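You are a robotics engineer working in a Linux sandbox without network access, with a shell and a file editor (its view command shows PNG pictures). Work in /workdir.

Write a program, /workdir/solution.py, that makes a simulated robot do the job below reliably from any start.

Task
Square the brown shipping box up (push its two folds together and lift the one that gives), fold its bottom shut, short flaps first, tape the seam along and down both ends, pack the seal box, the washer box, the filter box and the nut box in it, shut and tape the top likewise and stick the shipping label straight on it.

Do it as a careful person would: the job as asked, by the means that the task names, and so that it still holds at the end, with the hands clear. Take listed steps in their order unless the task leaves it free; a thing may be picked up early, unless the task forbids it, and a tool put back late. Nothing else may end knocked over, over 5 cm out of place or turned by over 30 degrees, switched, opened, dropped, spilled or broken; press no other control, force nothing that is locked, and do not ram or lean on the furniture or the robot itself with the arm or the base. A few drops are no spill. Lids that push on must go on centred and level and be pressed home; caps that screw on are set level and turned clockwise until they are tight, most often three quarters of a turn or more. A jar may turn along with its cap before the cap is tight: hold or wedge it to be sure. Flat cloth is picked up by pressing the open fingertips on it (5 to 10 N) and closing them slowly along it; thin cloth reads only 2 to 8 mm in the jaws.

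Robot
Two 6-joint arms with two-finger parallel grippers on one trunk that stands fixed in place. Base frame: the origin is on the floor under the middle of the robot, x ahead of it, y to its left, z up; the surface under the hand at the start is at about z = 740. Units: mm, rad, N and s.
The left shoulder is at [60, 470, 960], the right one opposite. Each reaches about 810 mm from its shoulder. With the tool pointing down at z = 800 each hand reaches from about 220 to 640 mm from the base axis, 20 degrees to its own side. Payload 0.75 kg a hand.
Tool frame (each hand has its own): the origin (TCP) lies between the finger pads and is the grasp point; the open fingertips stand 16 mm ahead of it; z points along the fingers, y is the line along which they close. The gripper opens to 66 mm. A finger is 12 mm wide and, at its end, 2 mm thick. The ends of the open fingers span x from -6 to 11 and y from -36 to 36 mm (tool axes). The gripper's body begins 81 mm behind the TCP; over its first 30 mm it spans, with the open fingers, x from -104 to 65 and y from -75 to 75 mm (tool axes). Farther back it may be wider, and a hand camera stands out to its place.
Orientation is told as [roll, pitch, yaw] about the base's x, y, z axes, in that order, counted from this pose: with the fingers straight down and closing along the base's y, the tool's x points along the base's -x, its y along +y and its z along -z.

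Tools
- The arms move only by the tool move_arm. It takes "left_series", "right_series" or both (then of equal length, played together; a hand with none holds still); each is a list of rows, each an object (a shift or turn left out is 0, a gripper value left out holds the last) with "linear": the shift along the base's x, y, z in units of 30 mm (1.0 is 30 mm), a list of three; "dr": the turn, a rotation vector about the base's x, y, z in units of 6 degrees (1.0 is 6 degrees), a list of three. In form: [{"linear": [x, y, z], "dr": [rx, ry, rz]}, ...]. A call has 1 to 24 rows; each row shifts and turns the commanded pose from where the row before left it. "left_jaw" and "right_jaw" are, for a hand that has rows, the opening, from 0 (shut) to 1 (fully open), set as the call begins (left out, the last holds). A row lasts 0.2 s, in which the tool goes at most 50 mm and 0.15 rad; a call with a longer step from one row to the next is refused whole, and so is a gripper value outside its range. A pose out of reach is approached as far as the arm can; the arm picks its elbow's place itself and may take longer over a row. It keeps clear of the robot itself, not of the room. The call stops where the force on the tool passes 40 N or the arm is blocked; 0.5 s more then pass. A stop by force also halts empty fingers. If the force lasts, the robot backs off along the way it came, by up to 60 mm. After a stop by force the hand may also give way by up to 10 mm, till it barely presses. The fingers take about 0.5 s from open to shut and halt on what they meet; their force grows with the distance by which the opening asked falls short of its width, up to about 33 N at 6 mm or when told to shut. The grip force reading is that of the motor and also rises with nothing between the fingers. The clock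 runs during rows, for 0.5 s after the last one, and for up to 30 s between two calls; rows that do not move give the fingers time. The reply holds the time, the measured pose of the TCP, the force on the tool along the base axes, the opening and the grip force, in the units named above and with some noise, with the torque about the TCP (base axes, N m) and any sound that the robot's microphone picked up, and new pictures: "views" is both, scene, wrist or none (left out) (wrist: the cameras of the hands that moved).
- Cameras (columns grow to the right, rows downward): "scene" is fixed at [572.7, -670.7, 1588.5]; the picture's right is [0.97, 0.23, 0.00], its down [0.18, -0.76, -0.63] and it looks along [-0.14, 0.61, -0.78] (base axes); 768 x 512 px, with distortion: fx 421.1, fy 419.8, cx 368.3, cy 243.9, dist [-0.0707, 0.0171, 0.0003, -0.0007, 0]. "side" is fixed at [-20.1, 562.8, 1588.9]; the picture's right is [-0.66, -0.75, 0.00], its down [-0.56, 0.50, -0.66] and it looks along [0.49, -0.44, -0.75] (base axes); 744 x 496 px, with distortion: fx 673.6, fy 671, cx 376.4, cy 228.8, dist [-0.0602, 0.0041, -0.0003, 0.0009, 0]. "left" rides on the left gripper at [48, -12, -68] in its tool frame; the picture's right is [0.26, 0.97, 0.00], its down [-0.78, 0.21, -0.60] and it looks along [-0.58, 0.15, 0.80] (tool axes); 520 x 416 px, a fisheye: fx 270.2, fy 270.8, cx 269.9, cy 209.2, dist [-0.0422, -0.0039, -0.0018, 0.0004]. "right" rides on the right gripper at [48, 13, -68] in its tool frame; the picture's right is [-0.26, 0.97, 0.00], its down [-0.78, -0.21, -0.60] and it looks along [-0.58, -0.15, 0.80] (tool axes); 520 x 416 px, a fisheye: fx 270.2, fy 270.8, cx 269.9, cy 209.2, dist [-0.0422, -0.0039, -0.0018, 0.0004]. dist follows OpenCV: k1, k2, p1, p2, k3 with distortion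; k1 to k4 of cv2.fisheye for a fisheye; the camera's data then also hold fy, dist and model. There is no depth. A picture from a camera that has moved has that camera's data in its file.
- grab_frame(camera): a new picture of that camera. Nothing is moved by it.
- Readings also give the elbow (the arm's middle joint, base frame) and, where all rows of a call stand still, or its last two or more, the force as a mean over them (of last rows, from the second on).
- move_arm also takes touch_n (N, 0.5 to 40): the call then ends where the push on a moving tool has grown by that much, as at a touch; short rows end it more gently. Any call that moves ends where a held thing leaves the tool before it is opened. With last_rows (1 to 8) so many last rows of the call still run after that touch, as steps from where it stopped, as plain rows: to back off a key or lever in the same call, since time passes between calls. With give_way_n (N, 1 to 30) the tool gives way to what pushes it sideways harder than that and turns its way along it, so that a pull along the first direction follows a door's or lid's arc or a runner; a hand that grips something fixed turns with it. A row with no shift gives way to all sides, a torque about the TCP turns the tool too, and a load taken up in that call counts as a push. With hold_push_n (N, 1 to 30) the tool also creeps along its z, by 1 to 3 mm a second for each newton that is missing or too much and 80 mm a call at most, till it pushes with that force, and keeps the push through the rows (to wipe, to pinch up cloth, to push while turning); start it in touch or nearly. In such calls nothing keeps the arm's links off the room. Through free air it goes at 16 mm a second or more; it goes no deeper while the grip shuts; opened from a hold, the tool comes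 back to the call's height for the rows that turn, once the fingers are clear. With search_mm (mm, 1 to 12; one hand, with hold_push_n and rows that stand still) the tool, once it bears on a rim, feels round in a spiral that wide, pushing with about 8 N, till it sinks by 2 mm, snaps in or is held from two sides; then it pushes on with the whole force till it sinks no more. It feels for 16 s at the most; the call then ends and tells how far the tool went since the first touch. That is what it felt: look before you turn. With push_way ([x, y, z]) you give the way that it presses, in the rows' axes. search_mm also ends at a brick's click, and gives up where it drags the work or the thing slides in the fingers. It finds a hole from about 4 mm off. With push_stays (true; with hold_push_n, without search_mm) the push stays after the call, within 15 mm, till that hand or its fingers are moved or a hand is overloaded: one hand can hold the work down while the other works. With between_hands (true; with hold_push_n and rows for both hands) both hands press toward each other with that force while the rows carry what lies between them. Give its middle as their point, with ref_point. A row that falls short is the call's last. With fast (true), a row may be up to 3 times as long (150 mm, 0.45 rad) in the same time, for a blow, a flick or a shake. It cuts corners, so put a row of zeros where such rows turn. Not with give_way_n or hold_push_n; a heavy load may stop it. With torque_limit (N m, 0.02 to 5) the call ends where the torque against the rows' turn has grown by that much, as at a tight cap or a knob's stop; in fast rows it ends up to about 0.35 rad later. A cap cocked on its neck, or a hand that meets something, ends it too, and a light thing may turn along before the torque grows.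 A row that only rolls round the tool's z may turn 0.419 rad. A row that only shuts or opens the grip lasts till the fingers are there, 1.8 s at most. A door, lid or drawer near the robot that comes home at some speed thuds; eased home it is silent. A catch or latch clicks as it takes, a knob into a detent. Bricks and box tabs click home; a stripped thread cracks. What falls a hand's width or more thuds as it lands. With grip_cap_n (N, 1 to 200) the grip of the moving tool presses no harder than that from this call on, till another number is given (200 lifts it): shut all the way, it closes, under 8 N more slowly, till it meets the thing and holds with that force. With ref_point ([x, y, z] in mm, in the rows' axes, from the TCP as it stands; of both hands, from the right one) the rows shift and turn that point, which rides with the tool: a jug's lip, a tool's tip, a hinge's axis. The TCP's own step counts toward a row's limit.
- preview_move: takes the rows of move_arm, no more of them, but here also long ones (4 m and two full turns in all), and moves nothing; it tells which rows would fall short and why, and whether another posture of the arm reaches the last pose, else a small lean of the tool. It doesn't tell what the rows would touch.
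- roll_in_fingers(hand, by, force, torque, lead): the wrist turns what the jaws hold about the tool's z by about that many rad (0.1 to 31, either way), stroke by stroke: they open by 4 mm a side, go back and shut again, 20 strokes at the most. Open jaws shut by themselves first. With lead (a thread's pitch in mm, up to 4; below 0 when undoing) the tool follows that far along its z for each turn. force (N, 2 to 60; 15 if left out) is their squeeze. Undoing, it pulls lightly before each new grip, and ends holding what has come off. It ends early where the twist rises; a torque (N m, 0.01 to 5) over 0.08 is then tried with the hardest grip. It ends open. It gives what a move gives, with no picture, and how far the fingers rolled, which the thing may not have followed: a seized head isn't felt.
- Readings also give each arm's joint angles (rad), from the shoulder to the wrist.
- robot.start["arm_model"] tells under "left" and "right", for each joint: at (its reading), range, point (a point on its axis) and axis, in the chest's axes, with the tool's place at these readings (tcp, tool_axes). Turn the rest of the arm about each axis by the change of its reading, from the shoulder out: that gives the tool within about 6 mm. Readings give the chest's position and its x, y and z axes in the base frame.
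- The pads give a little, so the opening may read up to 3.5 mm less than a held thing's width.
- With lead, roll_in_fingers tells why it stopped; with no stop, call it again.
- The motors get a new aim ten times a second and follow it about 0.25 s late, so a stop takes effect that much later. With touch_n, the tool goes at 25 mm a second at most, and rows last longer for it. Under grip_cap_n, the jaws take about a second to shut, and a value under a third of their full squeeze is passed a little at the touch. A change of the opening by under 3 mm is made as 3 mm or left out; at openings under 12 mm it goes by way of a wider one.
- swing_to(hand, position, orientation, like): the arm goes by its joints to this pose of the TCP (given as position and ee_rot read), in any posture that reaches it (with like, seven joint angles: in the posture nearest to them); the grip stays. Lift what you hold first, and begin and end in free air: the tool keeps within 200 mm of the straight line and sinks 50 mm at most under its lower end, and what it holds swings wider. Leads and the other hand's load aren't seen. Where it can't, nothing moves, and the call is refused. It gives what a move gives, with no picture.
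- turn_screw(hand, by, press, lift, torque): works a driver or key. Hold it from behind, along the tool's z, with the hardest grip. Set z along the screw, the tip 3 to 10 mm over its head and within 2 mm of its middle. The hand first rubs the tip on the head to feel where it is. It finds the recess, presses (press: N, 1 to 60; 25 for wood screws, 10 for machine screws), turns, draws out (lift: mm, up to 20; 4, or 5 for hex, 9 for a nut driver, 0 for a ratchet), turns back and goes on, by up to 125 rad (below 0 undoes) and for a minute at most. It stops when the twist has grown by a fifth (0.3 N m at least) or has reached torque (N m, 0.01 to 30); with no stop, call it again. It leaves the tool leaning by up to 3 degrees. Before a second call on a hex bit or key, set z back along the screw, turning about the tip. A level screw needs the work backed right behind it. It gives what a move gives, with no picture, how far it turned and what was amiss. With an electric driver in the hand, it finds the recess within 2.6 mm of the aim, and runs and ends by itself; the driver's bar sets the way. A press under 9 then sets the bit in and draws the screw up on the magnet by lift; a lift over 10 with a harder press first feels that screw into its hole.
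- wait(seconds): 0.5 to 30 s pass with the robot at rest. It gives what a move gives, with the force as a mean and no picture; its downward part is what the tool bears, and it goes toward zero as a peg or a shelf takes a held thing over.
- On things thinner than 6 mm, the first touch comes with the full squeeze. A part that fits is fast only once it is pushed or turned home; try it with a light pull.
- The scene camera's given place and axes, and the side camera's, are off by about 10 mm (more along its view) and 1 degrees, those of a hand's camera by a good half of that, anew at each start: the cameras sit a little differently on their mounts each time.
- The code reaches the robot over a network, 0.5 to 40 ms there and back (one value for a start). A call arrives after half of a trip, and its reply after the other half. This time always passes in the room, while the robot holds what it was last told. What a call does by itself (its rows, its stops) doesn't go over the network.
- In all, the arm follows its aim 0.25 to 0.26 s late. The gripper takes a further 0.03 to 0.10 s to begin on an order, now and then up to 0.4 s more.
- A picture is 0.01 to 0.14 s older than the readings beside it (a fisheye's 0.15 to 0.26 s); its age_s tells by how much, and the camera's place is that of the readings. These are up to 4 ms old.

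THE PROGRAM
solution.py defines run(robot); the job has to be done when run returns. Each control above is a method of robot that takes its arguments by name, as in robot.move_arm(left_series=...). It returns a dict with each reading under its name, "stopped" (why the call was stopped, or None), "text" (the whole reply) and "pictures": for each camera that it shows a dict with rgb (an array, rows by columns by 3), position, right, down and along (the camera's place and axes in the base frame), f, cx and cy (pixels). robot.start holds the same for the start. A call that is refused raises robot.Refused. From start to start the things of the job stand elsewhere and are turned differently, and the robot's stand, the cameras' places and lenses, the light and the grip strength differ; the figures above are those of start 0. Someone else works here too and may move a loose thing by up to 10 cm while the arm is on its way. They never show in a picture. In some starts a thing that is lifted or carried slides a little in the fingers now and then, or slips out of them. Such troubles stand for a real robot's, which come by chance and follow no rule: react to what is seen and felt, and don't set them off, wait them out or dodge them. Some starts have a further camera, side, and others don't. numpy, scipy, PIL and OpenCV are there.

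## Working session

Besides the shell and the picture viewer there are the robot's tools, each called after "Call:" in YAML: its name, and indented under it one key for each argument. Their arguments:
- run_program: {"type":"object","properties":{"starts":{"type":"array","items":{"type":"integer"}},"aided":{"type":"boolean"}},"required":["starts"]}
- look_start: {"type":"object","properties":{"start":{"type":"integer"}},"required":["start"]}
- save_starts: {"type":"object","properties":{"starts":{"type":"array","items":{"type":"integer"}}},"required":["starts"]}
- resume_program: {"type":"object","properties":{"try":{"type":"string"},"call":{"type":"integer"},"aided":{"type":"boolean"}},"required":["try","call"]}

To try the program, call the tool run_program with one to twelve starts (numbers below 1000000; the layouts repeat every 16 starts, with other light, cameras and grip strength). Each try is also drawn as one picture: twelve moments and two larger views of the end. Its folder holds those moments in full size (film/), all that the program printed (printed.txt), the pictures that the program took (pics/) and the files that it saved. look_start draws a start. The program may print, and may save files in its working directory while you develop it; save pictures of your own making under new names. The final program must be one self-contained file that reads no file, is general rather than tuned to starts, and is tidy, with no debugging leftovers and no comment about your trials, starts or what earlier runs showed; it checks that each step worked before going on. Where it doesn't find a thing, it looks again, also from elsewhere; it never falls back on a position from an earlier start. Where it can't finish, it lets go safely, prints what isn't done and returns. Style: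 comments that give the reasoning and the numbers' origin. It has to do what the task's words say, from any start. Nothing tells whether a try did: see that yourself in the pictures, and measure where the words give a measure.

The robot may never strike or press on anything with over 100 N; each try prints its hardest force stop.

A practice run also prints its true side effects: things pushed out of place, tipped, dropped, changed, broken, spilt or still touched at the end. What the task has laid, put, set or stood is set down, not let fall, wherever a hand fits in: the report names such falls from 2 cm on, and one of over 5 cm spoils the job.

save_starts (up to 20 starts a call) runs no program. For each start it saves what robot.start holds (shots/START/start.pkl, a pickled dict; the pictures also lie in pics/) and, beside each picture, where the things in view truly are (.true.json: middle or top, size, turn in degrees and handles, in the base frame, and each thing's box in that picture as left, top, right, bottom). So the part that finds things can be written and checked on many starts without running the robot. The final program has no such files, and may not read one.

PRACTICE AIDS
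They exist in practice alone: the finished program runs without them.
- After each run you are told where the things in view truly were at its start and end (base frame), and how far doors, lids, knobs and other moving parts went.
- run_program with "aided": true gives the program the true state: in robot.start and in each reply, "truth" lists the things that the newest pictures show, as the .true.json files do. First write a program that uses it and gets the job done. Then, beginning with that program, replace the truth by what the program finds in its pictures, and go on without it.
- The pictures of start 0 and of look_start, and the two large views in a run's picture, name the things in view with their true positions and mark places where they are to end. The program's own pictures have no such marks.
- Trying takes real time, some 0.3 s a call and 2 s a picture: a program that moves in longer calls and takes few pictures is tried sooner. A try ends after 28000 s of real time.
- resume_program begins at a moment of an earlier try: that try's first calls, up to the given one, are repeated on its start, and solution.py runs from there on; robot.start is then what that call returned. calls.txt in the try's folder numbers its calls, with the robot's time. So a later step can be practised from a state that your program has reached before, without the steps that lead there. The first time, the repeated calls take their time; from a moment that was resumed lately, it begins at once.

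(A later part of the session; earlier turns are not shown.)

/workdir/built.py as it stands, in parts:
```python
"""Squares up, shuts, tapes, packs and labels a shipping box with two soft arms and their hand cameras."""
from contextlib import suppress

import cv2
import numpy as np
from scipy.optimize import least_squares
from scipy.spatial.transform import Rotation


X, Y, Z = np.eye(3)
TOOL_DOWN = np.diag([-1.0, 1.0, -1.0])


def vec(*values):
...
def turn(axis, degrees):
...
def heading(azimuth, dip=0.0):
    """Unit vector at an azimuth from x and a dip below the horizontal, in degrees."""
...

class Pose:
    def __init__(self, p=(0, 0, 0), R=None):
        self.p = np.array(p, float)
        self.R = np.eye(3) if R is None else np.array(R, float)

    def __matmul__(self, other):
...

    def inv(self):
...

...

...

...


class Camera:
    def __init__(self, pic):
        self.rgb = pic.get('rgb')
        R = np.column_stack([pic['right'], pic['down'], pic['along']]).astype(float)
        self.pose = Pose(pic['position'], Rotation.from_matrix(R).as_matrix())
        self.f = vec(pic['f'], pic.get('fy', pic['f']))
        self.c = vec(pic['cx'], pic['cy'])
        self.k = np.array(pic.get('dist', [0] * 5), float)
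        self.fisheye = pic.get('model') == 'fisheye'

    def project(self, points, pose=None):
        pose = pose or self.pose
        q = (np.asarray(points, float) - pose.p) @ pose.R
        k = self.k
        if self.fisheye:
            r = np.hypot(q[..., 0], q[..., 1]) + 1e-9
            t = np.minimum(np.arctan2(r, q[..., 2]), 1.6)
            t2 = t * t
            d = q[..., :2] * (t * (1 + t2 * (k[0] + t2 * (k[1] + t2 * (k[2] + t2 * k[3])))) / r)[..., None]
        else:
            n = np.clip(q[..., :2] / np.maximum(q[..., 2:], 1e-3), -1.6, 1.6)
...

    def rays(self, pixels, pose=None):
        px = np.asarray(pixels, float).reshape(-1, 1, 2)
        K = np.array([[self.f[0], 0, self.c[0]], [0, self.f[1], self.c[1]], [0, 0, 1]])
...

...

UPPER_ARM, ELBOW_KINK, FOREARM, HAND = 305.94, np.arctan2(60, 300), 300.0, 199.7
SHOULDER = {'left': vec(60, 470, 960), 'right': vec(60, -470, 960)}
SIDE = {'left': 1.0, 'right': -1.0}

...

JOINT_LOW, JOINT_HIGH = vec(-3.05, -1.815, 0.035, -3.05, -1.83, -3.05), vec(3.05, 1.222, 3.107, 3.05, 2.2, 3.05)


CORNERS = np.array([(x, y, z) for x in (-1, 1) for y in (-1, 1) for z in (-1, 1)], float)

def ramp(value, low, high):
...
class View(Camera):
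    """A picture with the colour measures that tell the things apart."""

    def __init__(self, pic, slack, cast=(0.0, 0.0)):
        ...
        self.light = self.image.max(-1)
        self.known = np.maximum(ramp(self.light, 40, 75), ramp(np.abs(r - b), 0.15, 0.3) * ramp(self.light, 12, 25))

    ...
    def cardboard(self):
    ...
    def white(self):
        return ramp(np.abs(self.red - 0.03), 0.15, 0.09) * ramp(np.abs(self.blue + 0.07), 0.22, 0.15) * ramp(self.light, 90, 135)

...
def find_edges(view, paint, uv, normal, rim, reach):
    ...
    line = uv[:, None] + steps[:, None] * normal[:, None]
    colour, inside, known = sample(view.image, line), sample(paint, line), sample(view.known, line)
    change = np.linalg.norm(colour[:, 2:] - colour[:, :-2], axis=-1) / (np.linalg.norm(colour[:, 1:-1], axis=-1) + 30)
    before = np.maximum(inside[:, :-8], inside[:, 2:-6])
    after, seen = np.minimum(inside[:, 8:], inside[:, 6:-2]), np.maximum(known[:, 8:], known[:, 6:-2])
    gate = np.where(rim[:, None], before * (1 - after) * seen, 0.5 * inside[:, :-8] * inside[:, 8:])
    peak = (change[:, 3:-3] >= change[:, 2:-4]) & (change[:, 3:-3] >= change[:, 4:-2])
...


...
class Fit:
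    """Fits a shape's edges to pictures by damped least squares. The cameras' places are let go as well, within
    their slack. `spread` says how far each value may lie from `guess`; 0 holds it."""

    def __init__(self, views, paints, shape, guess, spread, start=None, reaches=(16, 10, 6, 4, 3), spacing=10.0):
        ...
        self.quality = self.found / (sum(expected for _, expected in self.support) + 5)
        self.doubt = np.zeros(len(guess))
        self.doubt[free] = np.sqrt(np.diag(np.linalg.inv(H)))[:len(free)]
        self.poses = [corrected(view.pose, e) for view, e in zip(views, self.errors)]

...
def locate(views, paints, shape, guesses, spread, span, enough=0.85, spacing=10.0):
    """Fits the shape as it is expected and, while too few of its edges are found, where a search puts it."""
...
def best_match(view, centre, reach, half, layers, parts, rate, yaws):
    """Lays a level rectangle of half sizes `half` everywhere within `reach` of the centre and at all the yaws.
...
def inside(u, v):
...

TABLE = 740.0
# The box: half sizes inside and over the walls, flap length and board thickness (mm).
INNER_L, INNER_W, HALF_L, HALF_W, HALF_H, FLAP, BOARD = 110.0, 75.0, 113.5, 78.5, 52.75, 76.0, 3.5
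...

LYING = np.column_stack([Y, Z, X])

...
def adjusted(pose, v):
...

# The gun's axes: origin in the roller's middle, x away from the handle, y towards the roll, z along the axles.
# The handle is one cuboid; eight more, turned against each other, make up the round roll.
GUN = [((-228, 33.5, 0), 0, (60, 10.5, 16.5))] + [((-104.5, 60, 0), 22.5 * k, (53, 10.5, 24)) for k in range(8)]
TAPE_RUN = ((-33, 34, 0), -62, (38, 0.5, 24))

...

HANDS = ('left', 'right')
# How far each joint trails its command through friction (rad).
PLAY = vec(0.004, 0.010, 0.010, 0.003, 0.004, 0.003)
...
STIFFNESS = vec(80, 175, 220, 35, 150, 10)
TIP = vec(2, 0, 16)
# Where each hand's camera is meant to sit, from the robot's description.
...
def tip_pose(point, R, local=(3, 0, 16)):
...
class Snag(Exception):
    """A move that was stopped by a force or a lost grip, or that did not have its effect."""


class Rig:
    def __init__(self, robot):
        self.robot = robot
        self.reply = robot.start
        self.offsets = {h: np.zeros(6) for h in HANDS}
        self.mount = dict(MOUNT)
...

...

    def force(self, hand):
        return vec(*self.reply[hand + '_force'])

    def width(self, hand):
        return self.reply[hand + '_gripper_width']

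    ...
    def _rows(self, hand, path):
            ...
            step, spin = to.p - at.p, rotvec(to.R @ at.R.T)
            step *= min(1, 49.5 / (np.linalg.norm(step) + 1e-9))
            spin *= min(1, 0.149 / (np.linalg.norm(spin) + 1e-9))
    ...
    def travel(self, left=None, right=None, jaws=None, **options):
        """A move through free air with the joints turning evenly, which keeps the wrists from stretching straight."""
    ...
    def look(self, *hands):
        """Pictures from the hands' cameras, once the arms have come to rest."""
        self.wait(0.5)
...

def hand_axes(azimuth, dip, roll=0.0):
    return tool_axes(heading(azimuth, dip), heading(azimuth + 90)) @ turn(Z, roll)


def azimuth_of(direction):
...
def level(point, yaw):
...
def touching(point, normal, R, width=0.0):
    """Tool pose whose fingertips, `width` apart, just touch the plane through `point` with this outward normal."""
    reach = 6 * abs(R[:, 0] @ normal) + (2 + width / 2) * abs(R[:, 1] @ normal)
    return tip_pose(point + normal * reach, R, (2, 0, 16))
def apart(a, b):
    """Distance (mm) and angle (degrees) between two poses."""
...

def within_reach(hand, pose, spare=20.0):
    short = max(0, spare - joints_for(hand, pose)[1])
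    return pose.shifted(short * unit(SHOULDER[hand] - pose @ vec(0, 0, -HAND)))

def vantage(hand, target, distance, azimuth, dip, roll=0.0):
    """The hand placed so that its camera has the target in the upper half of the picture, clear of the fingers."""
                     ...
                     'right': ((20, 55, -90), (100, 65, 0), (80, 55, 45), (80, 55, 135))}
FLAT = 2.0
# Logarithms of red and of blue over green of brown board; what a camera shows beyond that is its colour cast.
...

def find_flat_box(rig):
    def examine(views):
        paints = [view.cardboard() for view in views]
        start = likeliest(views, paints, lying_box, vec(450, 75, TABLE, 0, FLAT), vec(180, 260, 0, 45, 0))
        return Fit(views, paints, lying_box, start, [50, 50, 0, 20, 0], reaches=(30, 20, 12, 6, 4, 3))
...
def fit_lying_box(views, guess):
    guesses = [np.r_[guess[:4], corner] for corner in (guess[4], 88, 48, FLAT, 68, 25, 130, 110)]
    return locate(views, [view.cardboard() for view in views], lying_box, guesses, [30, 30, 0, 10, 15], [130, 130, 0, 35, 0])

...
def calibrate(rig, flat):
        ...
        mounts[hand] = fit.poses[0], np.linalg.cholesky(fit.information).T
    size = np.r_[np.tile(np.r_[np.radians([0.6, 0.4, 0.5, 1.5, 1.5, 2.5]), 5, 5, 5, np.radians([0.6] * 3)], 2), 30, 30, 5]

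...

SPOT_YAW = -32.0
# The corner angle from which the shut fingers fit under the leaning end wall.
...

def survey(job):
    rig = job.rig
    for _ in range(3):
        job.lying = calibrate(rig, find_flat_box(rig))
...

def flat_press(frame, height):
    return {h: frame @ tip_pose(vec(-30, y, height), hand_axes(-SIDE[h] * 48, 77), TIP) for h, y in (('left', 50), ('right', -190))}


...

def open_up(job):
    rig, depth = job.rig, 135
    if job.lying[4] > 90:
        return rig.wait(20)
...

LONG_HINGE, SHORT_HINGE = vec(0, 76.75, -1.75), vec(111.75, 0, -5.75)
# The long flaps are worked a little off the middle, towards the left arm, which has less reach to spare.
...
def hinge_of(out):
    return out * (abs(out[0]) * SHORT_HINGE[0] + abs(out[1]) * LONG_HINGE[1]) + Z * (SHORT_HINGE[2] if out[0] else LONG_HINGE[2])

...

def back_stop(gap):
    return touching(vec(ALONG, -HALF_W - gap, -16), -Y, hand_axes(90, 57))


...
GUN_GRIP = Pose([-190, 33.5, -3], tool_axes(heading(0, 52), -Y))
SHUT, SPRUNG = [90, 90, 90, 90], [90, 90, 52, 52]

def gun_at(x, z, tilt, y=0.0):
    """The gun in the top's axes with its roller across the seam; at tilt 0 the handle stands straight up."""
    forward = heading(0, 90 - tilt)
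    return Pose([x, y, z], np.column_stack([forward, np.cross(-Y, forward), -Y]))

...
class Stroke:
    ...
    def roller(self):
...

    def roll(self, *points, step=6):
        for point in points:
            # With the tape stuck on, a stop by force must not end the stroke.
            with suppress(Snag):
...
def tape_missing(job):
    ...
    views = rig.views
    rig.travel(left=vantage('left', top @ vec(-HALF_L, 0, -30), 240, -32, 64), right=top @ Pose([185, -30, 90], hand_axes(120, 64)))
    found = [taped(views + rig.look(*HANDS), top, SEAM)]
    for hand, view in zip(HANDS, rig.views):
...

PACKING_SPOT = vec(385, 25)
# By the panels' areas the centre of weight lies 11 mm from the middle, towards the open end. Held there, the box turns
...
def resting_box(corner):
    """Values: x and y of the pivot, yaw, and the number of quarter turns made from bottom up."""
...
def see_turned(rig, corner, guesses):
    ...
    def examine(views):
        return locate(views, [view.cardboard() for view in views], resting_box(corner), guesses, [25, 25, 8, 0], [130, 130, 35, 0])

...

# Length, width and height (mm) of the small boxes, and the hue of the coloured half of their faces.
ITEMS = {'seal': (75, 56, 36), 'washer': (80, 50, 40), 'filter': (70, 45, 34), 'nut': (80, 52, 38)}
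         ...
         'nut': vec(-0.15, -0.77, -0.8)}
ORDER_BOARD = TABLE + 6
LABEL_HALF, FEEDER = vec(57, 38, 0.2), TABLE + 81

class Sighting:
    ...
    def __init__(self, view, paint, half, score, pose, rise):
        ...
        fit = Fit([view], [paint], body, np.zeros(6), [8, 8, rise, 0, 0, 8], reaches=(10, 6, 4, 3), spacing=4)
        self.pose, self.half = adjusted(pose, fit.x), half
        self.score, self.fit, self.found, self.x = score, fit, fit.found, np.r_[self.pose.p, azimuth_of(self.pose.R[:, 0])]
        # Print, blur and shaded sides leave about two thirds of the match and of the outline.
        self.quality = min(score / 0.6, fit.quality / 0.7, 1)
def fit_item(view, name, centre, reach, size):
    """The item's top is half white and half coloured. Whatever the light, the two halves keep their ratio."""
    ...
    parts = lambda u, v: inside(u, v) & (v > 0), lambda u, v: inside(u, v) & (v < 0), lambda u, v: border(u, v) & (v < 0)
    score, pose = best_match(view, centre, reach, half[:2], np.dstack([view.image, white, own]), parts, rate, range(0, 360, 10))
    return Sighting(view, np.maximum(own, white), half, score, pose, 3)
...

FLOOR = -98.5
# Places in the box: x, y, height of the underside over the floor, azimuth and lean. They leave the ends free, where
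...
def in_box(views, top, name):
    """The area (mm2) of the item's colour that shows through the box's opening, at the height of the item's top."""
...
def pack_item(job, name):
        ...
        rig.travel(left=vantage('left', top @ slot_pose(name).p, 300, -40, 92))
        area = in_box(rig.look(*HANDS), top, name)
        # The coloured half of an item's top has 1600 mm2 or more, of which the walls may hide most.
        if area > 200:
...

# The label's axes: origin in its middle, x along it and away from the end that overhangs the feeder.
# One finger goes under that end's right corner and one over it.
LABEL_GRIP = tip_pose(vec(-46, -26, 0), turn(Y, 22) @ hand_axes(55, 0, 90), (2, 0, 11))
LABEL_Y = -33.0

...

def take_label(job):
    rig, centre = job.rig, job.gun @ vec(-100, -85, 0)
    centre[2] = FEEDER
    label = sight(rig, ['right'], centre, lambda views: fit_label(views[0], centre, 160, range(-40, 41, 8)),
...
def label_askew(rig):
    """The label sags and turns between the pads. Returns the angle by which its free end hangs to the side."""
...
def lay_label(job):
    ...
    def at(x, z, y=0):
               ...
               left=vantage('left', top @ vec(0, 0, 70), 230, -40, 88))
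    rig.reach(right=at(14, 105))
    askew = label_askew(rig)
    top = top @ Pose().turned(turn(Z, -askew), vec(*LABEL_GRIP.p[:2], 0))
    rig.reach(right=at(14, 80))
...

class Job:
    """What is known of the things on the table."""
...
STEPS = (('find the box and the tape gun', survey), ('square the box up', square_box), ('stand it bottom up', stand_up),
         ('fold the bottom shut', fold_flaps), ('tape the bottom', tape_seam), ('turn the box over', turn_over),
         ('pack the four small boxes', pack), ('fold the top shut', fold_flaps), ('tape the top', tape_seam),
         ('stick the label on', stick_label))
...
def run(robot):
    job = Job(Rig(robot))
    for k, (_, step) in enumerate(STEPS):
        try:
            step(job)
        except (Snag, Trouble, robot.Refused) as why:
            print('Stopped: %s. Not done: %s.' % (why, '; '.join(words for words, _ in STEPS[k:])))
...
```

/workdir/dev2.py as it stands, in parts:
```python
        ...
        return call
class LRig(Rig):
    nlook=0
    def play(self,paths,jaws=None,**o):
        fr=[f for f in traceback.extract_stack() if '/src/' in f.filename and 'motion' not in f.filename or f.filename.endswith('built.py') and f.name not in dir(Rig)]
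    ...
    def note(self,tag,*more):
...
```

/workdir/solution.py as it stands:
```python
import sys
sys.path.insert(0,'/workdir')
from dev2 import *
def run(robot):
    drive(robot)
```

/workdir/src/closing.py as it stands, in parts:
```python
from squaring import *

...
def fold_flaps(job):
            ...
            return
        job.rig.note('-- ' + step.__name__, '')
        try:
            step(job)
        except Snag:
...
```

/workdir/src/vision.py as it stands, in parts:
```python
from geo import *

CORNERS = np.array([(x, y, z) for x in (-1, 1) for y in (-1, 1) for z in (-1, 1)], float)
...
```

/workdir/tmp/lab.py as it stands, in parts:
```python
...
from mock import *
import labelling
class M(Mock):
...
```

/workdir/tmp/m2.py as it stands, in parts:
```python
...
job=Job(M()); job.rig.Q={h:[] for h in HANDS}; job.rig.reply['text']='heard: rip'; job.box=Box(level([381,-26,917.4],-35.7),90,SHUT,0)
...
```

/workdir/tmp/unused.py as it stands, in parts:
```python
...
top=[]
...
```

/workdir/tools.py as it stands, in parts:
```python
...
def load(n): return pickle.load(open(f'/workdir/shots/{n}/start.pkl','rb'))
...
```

```bash
cd /workdir; cp -r src tmp/src_before_tidy; python3 - <<'E'
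def sub(f,a,b):
    f='src/%s.py'%f; s=open(f).read(); assert s.count(a)==1,(f,a,s.count(a)); open(f,'w').write(s.replace(a,b))
def cut(f,a,b):
    f='src/%s.py'%f; s=open(f).read(); i=s.index(a); j=s.index(b,i); open(f,'w').write(s[:i]+s[j:]); return s[i:j]
open('src/head.txt','w').write('''"""Squares up, shuts, tapes, packs and labels a shipping box with two soft arms and their hand cameras.

Everything is located by fitting its edges to the hand cameras' pictures; the places written here only say where to
begin looking and where to do the work. Each step is checked by a new look and repeated if it has not had its effect.
Lengths are in mm, forces in N and angles in degrees; joint angles and rotation vectors are in rad.
"""
from contextlib import suppress

import cv2
import numpy as np
from scipy.optimize import least_squares
from scipy.spatial.transform import Rotation
''')
# geo
t=cut('geo','\n    def rays(','\n\nUPPER_ARM')
open('camtools.py','w').write('from geo import *\nclass _C:'+t+'\nfor k in ("rays","on_level","resample"): setattr(Camera,k,getattr(_C,k))\n')
sub('geo','X, Y, Z = np.eye(3)\n','# ---- Geometry ----\n\nX, Y, Z = np.eye(3)\n# The tool\'s axes at zero roll, pitch and yaw.\n')
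sub('geo','class Pose:\n','class Pose:\n    """A place and its axes. `a @ b` takes a pose or points from the axes of `a` into those that `a` is given in."""\n\n')
sub('geo','''class Camera:
''','''class Camera:
    """OpenCV's fisheye model, with the data that come with a hand camera's picture."""

''')
sub('geo',"self.rgb = pic.get('rgb')","self.rgb = pic['rgb']")
cut('geo',"        self.f = vec(pic['f']","\n\nUPPER_ARM")
sub('geo',"Rotation.from_matrix(R).as_matrix())\n\n\nUPPER_ARM",'''Rotation.from_matrix(R).as_matrix())
        self.f, self.c, self.k = vec(pic['f'], pic['fy']), vec(pic['cx'], pic['cy']), vec(*pic['dist'])

    def project(self, points, pose=None):
        pose, k = pose or self.pose, self.k
        q = (np.asarray(points, float) - pose.p) @ pose.R
        r = np.hypot(q[..., 0], q[..., 1]) + 1e-9
        t = np.minimum(np.arctan2(r, q[..., 2]), 1.6)
        t2 = t * t
        d = q[..., :2] * (t * (1 + t2 * (k[0] + t2 * (k[1] + t2 * (k[2] + t2 * k[3])))) / r)[..., None]
        return d * self.f + self.c


# The arms' links, shoulders and joint ranges, from the robot's arm_model. Of the seven joints that the readings list,
# the third does not move; the other six are used here.
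UPPER_ARM''')
t=cut('geo','\n\nJOINT_LOW, JOINT_HIGH','3.05, 2.2, 3.05)'); s=open('src/geo.py').read(); s=s[:s.rindex('3.05, 2.2, 3.05)')]
s=s.replace("SIDE = {'left': 1.0",t.strip('\n')+"3.05, 2.2, 3.05)\nSIDE = {'left': 1.0"); open('src/geo.py','w').write(s.rstrip('\n')+'\n')
# vision
sub('vision','CORNERS = np','# ---- Fitting shapes to pictures ----\n\nCORNERS = np')
sub('vision','"""A picture with the colour measures that tell the things apart."""','''"""A picture with the colour measures that tell the things apart. They use the logarithms of red and of blue over
    green, which do not change with brightness: brown board has about (0.2, -0.36), white (0, -0.07), and the green
    table less red than either. `slack` says how far (mm, degrees) the camera may be from its given place."""''')
sub('vision',"        self.known = np.max","        # What is dark and grey may be a finger, which hides what is behind it.\n        self.known = np.max")
sub('vision','''        self.doubt = np.zeros(len(guess))
        self.doubt[free] = np.sqrt(np.diag(np.linalg.inv(H)))[:len(free)]
''','')
sub('vision','''    their slack. `spread` says how far each value may lie from `guess`; 0 holds it."""''','''    their slack. `spread` says how far each value may lie from `guess`; 0 holds it. Edges are sought within each of the
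    `reaches` (pixels) in turn. `quality` is the share of the outline in view that has been found."""''')
sub('vision','colour, inside, known = sample','colour, own, known = sample')
sub('vision','np.maximum(inside[:, :-8], inside[:, 2:-6])','np.maximum(own[:, :-8], own[:, 2:-6])')
sub('vision','np.minimum(inside[:, 8:], inside[:, 6:-2])','np.minimum(own[:, 8:], own[:, 6:-2])')
sub('vision','0.5 * inside[:, :-8] * inside[:, 8:]','0.5 * own[:, :-8] * own[:, 8:]')
# shapes
sub('shapes','TABLE = 740.0\n# The box: half sizes inside and over the walls, flap length and board thickness (mm).','''# ---- The things' shapes ----

# The table's height is that of the robot's description.
TABLE = 740.0
# The box is 220 x 150 mm inside: half sizes inside and over the walls, flap length and board thickness.''')
sub('shapes','LYING = np',"# The axes of the box as it lies on a long wall, with one open end towards the robot.\nLYING = np")
sub('shapes','TAPE_RUN = ','# The tape between the roll and the roller.\nTAPE_RUN = ')
# motion
sub('motion',"HANDS = ('left', 'right')\n","# ---- Moving the arms ----\n\nHANDS = ('left', 'right')\n")
sub('motion','TIP = vec(2, 0, 16)',"# The middle of the fingertips, which stand 16 mm ahead of the TCP.\nTIP = vec(2, 0, 16)")
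sub('motion','class Rig:\n','''class Rig:
    """The robot, commanded by poses. move_arm takes steps, so `aim` keeps where each hand is meant to be; `anchor`
    sets it to where the hand is, whereby the next move also makes up for the arm's sag."""

''')
t=cut('motion','    def force(self','    def width(')
sub('motion',"            step *= min(1, 49.5","            # A row may go 50 mm and 0.15 rad, and is given in units of 30 mm and 6 degrees.\n            step *= min(1, 49.5")
sub('motion','''        """Pictures from the hands' cameras, once the arms have come to rest."""''','''        """Pictures from the hands' cameras. These are up to 0.26 s old, so the arms first rest for longer than that."""''')
# boxwork
sub('boxwork','''def hand_axes(azimuth, dip, roll=0.0):
''','''def hand_axes(azimuth, dip, roll=0.0):
    """Fingers along a heading; without roll they close level."""
''')
sub('boxwork','''    reach = 6 *''','''    # A fingertip is 12 mm wide and 2 mm thick.
    reach = 6 *''')
# seeing
sub('seeing','def within_reach(','# ---- Finding the things ----\n\ndef within_reach(')
sub('seeing','''spare=20.0):
''','''spare=20.0):
    """The pose, drawn in towards the shoulder until the arm has so much reach to spare."""
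''')
sub('seeing','FLAT = 2.0',"# The corner angle of the box as it lies flat.\nFLAT = 2.0")
sub('seeing','''def find_flat_box(rig):
''','''def find_flat_box(rig):
    """Searches all of the table between the two arms."""
''')
sub('seeing','''    size = np.r_[np.tile''','''    # The likely size of each unknown: per arm six zero points and the camera's shift and turn, then the box's place.
    size = np.r_[np.tile''')
# squaring
sub('squaring','SPOT_YAW = -32.0','''# ---- Squaring the box up and standing it bottom up ----

# Turned like this, the box has one long side to each shoulder, and the gun can pass both its ends.
SPOT_YAW = -32.0''')
sub('squaring','''def survey(job):
''','''def survey(job):
    """Calibrates the arms, and chooses the spot for the work: wholly on the table, and clear of the gun."""
''')
sub('squaring','''def flat_press(frame, height):
''','''def flat_press(frame, height):
    """The hands over the flat box, which reaches from y = -260 to 110 in its frame."""
''')
sub('squaring','''def open_up(job):
''','''def open_up(job):
    """The left hand holds the left fold's side down; the right one pushes its fold towards it and lifts it."""
''')
# closing
sub('closing','LONG_HINGE, SHORT_HINGE =','''# ---- Folding the flaps ----

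# The hinges' middles in the axes of the top. The short flaps are creased 4 mm lower, to lie under the long ones.
LONG_HINGE, SHORT_HINGE =''')
sub('closing','''    return out * (abs(out[0]) * SHORT_HINGE[0] + abs(out[1]) * LONG_HINGE[1]) + Z * (SHORT_HINGE[2] if out[0] else LONG_HINGE[2])''','''    return (out + Z) * (SHORT_HINGE if out[0] else LONG_HINGE)''')
sub('closing','''def back_stop(gap):
''','''def back_stop(gap):
    """The right fingertips before the near wall, just under its top, where the wall is stiff."""
''')
sub('closing','''        else:
            return
        job.rig.note('-- ' + step.__name__, '')''','''        else:
            return
        job.rig.note('-- ' + step.__name__, '')''')
# taping
sub('taping',"# The gun's axes: origin in the roller's middle, x away from the handle, y towards the roll, z along the axles.\nGUN_GRIP","# ---- Taping ----\n\n# The hand on the front of the handle, in the gun's axes; farther back the gun's weight would twist it more.\nGUN_GRIP")
sub('taping','SHUT, SPRUNG =','# The flaps\' angles when they are held shut, and when the long ones have sprung back.\nSHUT, SPRUNG =')
sub('taping','''    forward = heading(0, 90 - tilt)
    return Pose([x, y, z], np.column_stack([forward, np.cross(-Y, forward), -Y]))''','''    ahead = heading(0, 90 - tilt)
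    return Pose([x, y, z], np.column_stack([ahead, np.cross(-Y, ahead), -Y]))''')
sub('taping','''    rig.travel(left=vantage('left', top @ vec(-HALF_L, 0, -30), 240, -32, 64), right=top @ Pose([185, -30, 90], hand_axes(120, 64)))''','''    rig.travel(left=vantage('left', top @ vec(-HALF_L, 0, -30), 240, -32, 64),
               right=top @ Pose([185, -30, 90], hand_axes(120, 64)))''')
sub('taping','''    def roll(self, *points, step=6):
''','''    def roll(self, *points, step=6):
        """Through points of x, z and tilt in the top's axes; they lie inside the box by as much as the arm gives."""
''')
# turning
sub('turning','PACKING_SPOT = vec','# ---- Turning the box over and opening it wide ----\n\n# Here the left hand reaches the box\'s floor upright.\nPACKING_SPOT = vec')
sub('turning','''        return locate(views, [view.cardboard() for view in views], resting_box(corner), guesses, [25, 25, 8, 0], [130, 130, 35, 0])''','''        paints = [view.cardboard() for view in views]
        return locate(views, paints, resting_box(corner), guesses, [25, 25, 8, 0], [130, 130, 35, 0])''')
# goods
sub('goods','# Length, width and height (mm) of','# ---- Packing ----\n\n# Length, width and height of')
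sub('goods','ORDER_BOARD = TABLE + 6\n','# The top of the board that the small boxes stand on; the label\'s half sizes, and its height on the feeder.\nORDER_BOARD = TABLE + 6\n')
sub('goods','''        self.pose, self.half = adjusted(pose, fit.x), half
        self.score, self.fit, self.found, self.x = score, fit, fit.found, np.r_[self.pose.p, azimuth_of(self.pose.R[:, 0])]
''','''        self.pose = adjusted(pose, fit.x)
        self.found, self.x = fit.found, np.r_[self.pose.p, azimuth_of(self.pose.R[:, 0])]  # dev
''')
sub('packing','FLOOR = -98.5',"# The box's floor under its top: the height over the flaps, less two layers of board.\nFLOOR = 2 * BOARD - 2 * HALF_H")
sub('packing','''        area = in_box(rig.look(*HANDS), top, name)
        rig.note('area', area)''','''        area = in_box(rig.look(*HANDS), top, name)
        rig.note('area', area)''')
sub('labelling',"# The label's axes: origin","# ---- Labelling ----\n\n# The label's axes: origin")
sub('labelling','LABEL_Y = -33.0',"# The label goes on the near flap, where the hand reaches it and its 76 mm are still wholly on the top.\nLABEL_Y = -33.0")
sub('labelling','''def take_label(job):
''','''def take_label(job):
    """The feeder is sought beside the gun's mat."""
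''')
sub('labelling','''    rig.reach(right=at(14, 105))
    askew = label_askew(rig)
    rig.note('askew', askew)''','''    rig.reach(right=at(14, 105))
    askew = label_askew(rig)
    rig.note('askew', askew)''')
sub('main','class Job:','# ---- The job ----\n\nclass Job:')
s=open('dev2.py').read().replace("class LRig(Rig):\n    nlook=0\n","import camtools\nclass LRig(Rig):\n    nlook=0\n    def force(self,hand): return vec(*self.reply[hand+'_force'])\n"); open('dev2.py','w').write(s)
E
./build; python3 tmp/unused.py; ./py tmp/m2.py | tail -5; sed -n 1,175p built.py; python3 -c "
import pickle;d=pickle.load(open('shots/1/start.pkl','rb'));print({k:v for k,v in d['pictures']['left'].items() if k!='rgb'})"
```

```text
/workdir/built.py 2142 lines
unused top ['run']
dup []
Pose unused [] []
Camera unused [] []
View unused [] []
Slabs unused [] []
Wire unused [] []
Fit unused [] []
Snag unused [] []
Rig unused [] []
Trouble unused [] []
Box unused [] []
Stroke unused [] []
Sighting unused [] []
Job unused [] []
outline unused {'margin', 'spacing'} missing set() shadows set()
long [(958, 132)]
71.28383771289714 ('[14 -24 67 4 73 -0]', '[30 49 107 69 84 124]') ('[15 -26 110 5 41 -14]', '[46 30 146 154 81 113]')
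101.03515197197703 ('[15 -22 78 7 65 -88]', '[29 51 108 76 82 23]') ('[15 -25 111 9 46 -143]', '[47 40 142 155 80 -6]')
[110 -0 -57] 87; [78 1 -57] 94; [76 1 -35] 83; [78 2 -10] 69; [100 2 12] 51; [92 2 18] 54; [80 2 -3] 73; [40 -1 -6] 82; [-10 0 -6] 76; [-50 1 -11] 66; [-95 1 -16] 44; [-125 2 -15] 15; [-143 2 2] 11; [-115 2 -3] 12; [-95 2 1] 11; [-93 2 -22] 15; [-90 2 -48] 23; [-150 2 -50] 13; [-155 2 -20] 11; [-150 2 30] 11; [-140 2 75] 11; 10.526386528435637
"""Squares up, shuts, tapes, packs and labels a shipping box with two soft arms and their hand cameras.

Everything is located by fitting its edges to the hand cameras' pictures; the places written here only say where to
begin looking and where to do the work. Each step is checked by a new look and repeated if it has not had its effect.
Lengths are in mm, forces in N and angles in degrees; joint angles and rotation vectors are in rad.
"""
from contextlib import suppress

import cv2
import numpy as np
from scipy.optimize import least_squares
from scipy.spatial.transform import Rotation


# ---- Geometry ----

X, Y, Z = np.eye(3)
# The tool's axes at zero roll, pitch and yaw.
TOOL_DOWN = np.diag([-1.0, 1.0, -1.0])


def vec(*values):
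    return np.array(values, float)


def unit(v):
    v = np.asarray(v, float)
    return v / np.linalg.norm(v)


def turn(axis, degrees):
    return Rotation.from_rotvec(unit(axis) * np.radians(degrees)).as_matrix()


def rotvec(R):
    return Rotation.from_matrix(R).as_rotvec()


def from_rotvec(v):
    return Rotation.from_rotvec(v).as_matrix()


def tool_axes(z, y):
    """Tool orientation whose fingers point along z and close as nearly along y as they can."""
    z = unit(z)
    y = unit(np.asarray(y, float) - z * (np.asarray(y, float) @ z))
    return np.column_stack([np.cross(y, z), y, z])


def heading(azimuth, dip=0.0):
    """Unit vector at an azimuth from x and a dip below the horizontal, in degrees."""
    a, d = np.radians(azimuth), np.radians(dip)
    return vec(np.cos(a) * np.cos(d), np.sin(a) * np.cos(d), -np.sin(d))


class Pose:
    """A place and its axes. `a @ b` takes a pose or points from the axes of `a` into those that `a` is given in."""

    def __init__(self, p=(0, 0, 0), R=None):
        self.p = np.array(p, float)
        self.R = np.eye(3) if R is None else np.array(R, float)

    def __matmul__(self, other):
        if isinstance(other, Pose):
            return Pose(self.R @ other.p + self.p, self.R @ other.R)
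        return np.asarray(other, float) @ self.R.T + self.p

    def inv(self):
        return Pose(-self.R.T @ self.p, self.R.T)

    def shifted(self, d):
        return Pose(self.p + d, self.R)

    def turned(self, R, about):
        return Pose(about + R @ (self.p - about), R @ self.R)

    def towards(self, other, s):
        return Pose(self.p + s * (other.p - self.p), from_rotvec(s * rotvec(other.R @ self.R.T)) @ self.R)


class Camera:
    """OpenCV's fisheye model, with the data that come with a hand camera's picture."""

    def __init__(self, pic):
        self.rgb = pic['rgb']
        R = np.column_stack([pic['right'], pic['down'], pic['along']]).astype(float)
        self.pose = Pose(pic['position'], Rotation.from_matrix(R).as_matrix())
        self.f, self.c, self.k = vec(pic['f'], pic['fy']), vec(pic['cx'], pic['cy']), vec(*pic['dist'])

    def project(self, points, pose=None):
        pose, k = pose or self.pose, self.k
        q = (np.asarray(points, float) - pose.p) @ pose.R
        r = np.hypot(q[..., 0], q[..., 1]) + 1e-9
        t = np.minimum(np.arctan2(r, q[..., 2]), 1.6)
        t2 = t * t
        d = q[..., :2] * (t * (1 + t2 * (k[0] + t2 * (k[1] + t2 * (k[2] + t2 * k[3])))) / r)[..., None]
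        return d * self.f + self.c


# The arms' links, shoulders and joint ranges, from the robot's arm_model. Of the seven joints that the readings list,
# the third does not move; the other six are used here.
UPPER_ARM, ELBOW_KINK, FOREARM, HAND = 305.94, np.arctan2(60, 300), 300.0, 199.7
SHOULDER = {'left': vec(60, 470, 960), 'right': vec(60, -470, 960)}
JOINT_LOW, JOINT_HIGH = vec(-3.05, -1.815, 0.035, -3.05, -1.83, -3.05), vec(3.05, 1.222, 3.107, 3.05, 2.2, 3.05)
SIDE = {'left': 1.0, 'right': -1.0}


def joints_for(hand, pose, bent=1):
    """The six joint angles of a pose (elbow up, wrist bent down for 1, up for -1), and the reach to spare."""
    w = pose.p - HAND * pose.R[:, 2] - SHOULDER[hand]
    az = np.arctan2(w[1], w[0])
    r, d = np.hypot(w[0], w[1]), np.linalg.norm(w)
    bend = np.arccos(np.clip((d * d - UPPER_ARM ** 2 - FOREARM ** 2) / (2 * UPPER_ARM * FOREARM), -1, 1))
    upper = np.arctan2(r, w[2]) - np.arctan2(FOREARM * np.sin(bend), UPPER_ARM + FOREARM * np.cos(bend))
    M = (from_rotvec(Z * az) @ from_rotvec(Y * (upper + bend))).T @ pose.R
    s = -SIDE[hand]
    q = vec(s * az, upper - ELBOW_KINK, bend + ELBOW_KINK, s * np.arctan2(bent * M[1, 2], bent * M[0, 2]),
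            bent * np.arccos(np.clip(M[2, 2], -1, 1)), s * np.arctan2(bent * M[2, 1], -bent * M[2, 0]))
    return q, UPPER_ARM + FOREARM - d


def wrap(a):
    return (a + np.pi) % (2 * np.pi) - np.pi


def forward(hand, q):
    """Tool pose of six joint angles, with the joints' axes and a point on each."""
    s = -SIDE[hand]
    R1 = from_rotvec(Z * s * q[0])
    elbow = SHOULDER[hand] + R1 @ from_rotvec(Y * (q[1] + ELBOW_KINK)) @ (Z * UPPER_ARM)
    R3 = R1 @ from_rotvec(Y * (q[1] + q[2]))
    wrist = elbow + R3[:, 2] * FOREARM
    R4 = R3 @ from_rotvec(Z * s * q[3])
    R = R4 @ from_rotvec(Y * q[4]) @ from_rotvec(Z * s * q[5])
    axes = np.array([Z * s, R1[:, 1], R1[:, 1], R3[:, 2] * s, R4[:, 1], R[:, 2] * s])
    points = np.array([SHOULDER[hand], SHOULDER[hand], elbow, wrist, wrist, wrist])
    return Pose(wrist + HAND * R[:, 2], R), axes, points


def jacobian(hand, q):
    """Columns: the TCP's shift (m) and turn (rad) for each joint."""
    pose, axes, points = forward(hand, q)
    return np.vstack([np.cross(axes, pose.p - points).T / 1000, axes.T])


# ---- Fitting shapes to pictures ----

CORNERS = np.array([(x, y, z) for x in (-1, 1) for y in (-1, 1) for z in (-1, 1)], float)


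def ramp(value, low, high):
    return np.clip((value - low) / (high - low), 0, 1)


def sample(image, uv):
    uv = uv.astype(np.float32)
    return cv2.remap(image, uv[..., 0], uv[..., 1], cv2.INTER_LINEAR)


class View(Camera):
    """A picture with the colour measures that tell the things apart. They use the logarithms of red and of blue over
    green, which do not change with brightness: brown board has about (0.2, -0.36), white (0, -0.07), and the green
    table less red than either. `slack` says how far (mm, degrees) the camera may be from its given place."""

    def __init__(self, pic, slack, cast=(0.0, 0.0)):
        super().__init__(pic)
        self.pic = pic
        self.slack = np.repeat([slack[0], np.radians(slack[1])], 3)
        self.image = cv2.GaussianBlur(self.rgb.astype(np.float32), (0, 0), 0.8)
        r, g, b = np.moveaxis(np.log(self.image + 6), -1, 0)
        self.red, self.blue = r - g - cast[0], b - g - cast[1]
        self.light = self.image.max(-1)
        # What is dark and grey may be a finger, which hides what is behind it.
        self.known = np.maximum(ramp(self.light, 40, 75), ramp(np.abs(r - b), 0.15, 0.3) * ramp(self.light, 12, 25))

{'position': array([ 374.5,  325.6, 1075.4]), 'right': array([-0.2543,  0.967 ,  0.0136]), 'down': array([0.7867, 0.1987, 0.5845]), 'along': array([ 0.5625,  0.1593, -0.8113]), 'f': 270.2, 'cx': 269.9, 'cy': 209.2, 'fy': 270.8, 'dist': array([-0.0422, -0.0039, -0.0018,  0.0004]), 'model': 'fisheye', 'age_s': 0.165}
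```

```bash
cd /workdir; python3 - <<'E'
def sub(f,a,b):
    f='src/%s.py'%f; s=open(f).read(); assert s.count(a)==1,(f,a,s.count(a)); open(f,'w').write(s.replace(a,b))
sub('motion','''    """A move that was stopped by a force or a lost grip, or that did not have its effect."""
''','''    """A move that was stopped by a force or a lost grip, or that did not have its effect. Each one is reported,
    also where the step is then done again."""

    def __init__(self, why):
        super().__init__(why)
        print('Snag: %s.' % why)
''')
sub('main','''    for k, (_, step) in enumerate(STEPS):
        try:
            step(job)
''','''    for k, (name, step) in enumerate(STEPS):
        try:
            step(job)
            print('Done after %.0f s: %s.' % (job.rig.reply['t'], name))
''')
sub('seeing','''    return locate(views, [view.cardboard() for view in views], lying_box, guesses, [30, 30, 0, 10, 15], [130, 130, 0, 35, 0])''','''    paints = [view.cardboard() for view in views]
    return locate(views, paints, lying_box, guesses, [30, 30, 0, 10, 15], [130, 130, 0, 35, 0])''')
E
./build; sed -n 955,965p built.py; awk 'length>128{print NR": "length}' built.py
```

```text
/workdir/built.py 2149 lines
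    else:
        raise Trouble('the cameras could not be calibrated')
    edge = find_table_edge(rig)
    job.gun = job.idle = see_gun(rig, Pose([590, -380, TABLE + 35]), 400)
    job.spot = vec(np.clip(edge + 130, 380, 415), max(-45, job.gun.p[1] + 256))


def flat_press(frame, height):
    """The hands over the flat box, which reaches from y = -260 to 110 in its frame."""
    return {h: frame @ tip_pose(vec(-30, y, height), hand_axes(-SIDE[h] * 48, 77), TIP) for h, y in (('left', 50), ('right', -190))}

193: 129
964: 132
1846: 130
```

```bash
cd /workdir; sed -n '193p;1846p' built.py; python3 - <<'E'
def sub(f,a,b):
    f='src/%s.py'%f; s=open(f).read(); assert s.count(a)==1,(f,a,s.count(a)); open(f,'w').write(s.replace(a,b))
sub('squaring','''    return {h: frame @ tip_pose(vec(-30, y, height), hand_axes(-SIDE[h] * 48, 77), TIP) for h, y in (('left', 50), ('right', -190))}''','''    return {h: frame @ tip_pose(vec(-30, y, height), hand_axes(-SIDE[h] * 48, 77), TIP)
            for h, y in (('left', 50), ('right', -190))}''')
sub('vision','''        return ramp(np.abs(self.red - 0.03), 0.15, 0.09) * ramp(np.abs(self.blue + 0.07), 0.22, 0.15) * ramp(self.light, 90, 135)''','''        grey = ramp(np.abs(self.red - 0.03), 0.15, 0.09) * ramp(np.abs(self.blue + 0.07), 0.22, 0.15)
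        return grey * ramp(self.light, 90, 135)''')
sub('goods','''    score, pose = best_match(view, centre, reach, half[:2], np.dstack([view.image, white, own]), parts, rate, range(0, 360, 10))''','''    layers = np.dstack([view.image, white, own])
    score, pose = best_match(view, centre, reach, half[:2], layers, parts, rate, range(0, 360, 10))''')
E
./build /workdir/solution.py; ./build; python3 tmp/unused.py | grep -v "unused \[\] \[\]"; cp solution.py tmp/sol_v1.py; python3 - <<'E'
import sys; sys.path.insert(0,'/workdir')
import pickle, importlib.util
spec=importlib.util.spec_from_file_location('s','/workdir/solution.py'); s=importlib.util.module_from_spec(spec); spec.loader.exec_module(s)
import cv2
d=pickle.load(open('/workdir/runs/106_start220/looks/036.pk','rb')); pic,p,R,slack,cast=d['views'][0]
v=s.View(dict(pic,rgb=cv2.imdecode(pic['png'],1)),slack,cast); v.pose=s.Pose(p,R)
for n in s.ITEMS:
    f=s.fit_item(v,n,s.vec(490,380,s.ORDER_BOARD+s.ITEMS[n][2]),300,s.ITEMS[n]); print(n,f.quality,f.pose.p.round())
E
```

```text
        return ramp(np.abs(self.red - 0.03), 0.15, 0.09) * ramp(np.abs(self.blue + 0.07), 0.22, 0.15) * ramp(self.light, 90, 135)
SLOTS = {'seal': (26, -32, 0, -90, -6), 'washer': (0, 41, 0, 0, 15), 'filter': (-41, -32, 2, -90, 6), 'nut': (3, -28, 36, -90, 0)}
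/workdir/solution.py 2152 lines
/workdir/built.py 2152 lines
unused top ['run']
dup []
outline unused {'spacing', 'margin'} missing set() shadows set()
long []
seal 1 [555. 390. 783.]
washer 1 [568. 321. 786.]
filter 1 [432. 411. 780.]
nut 1 [438. 322. 784.]
```

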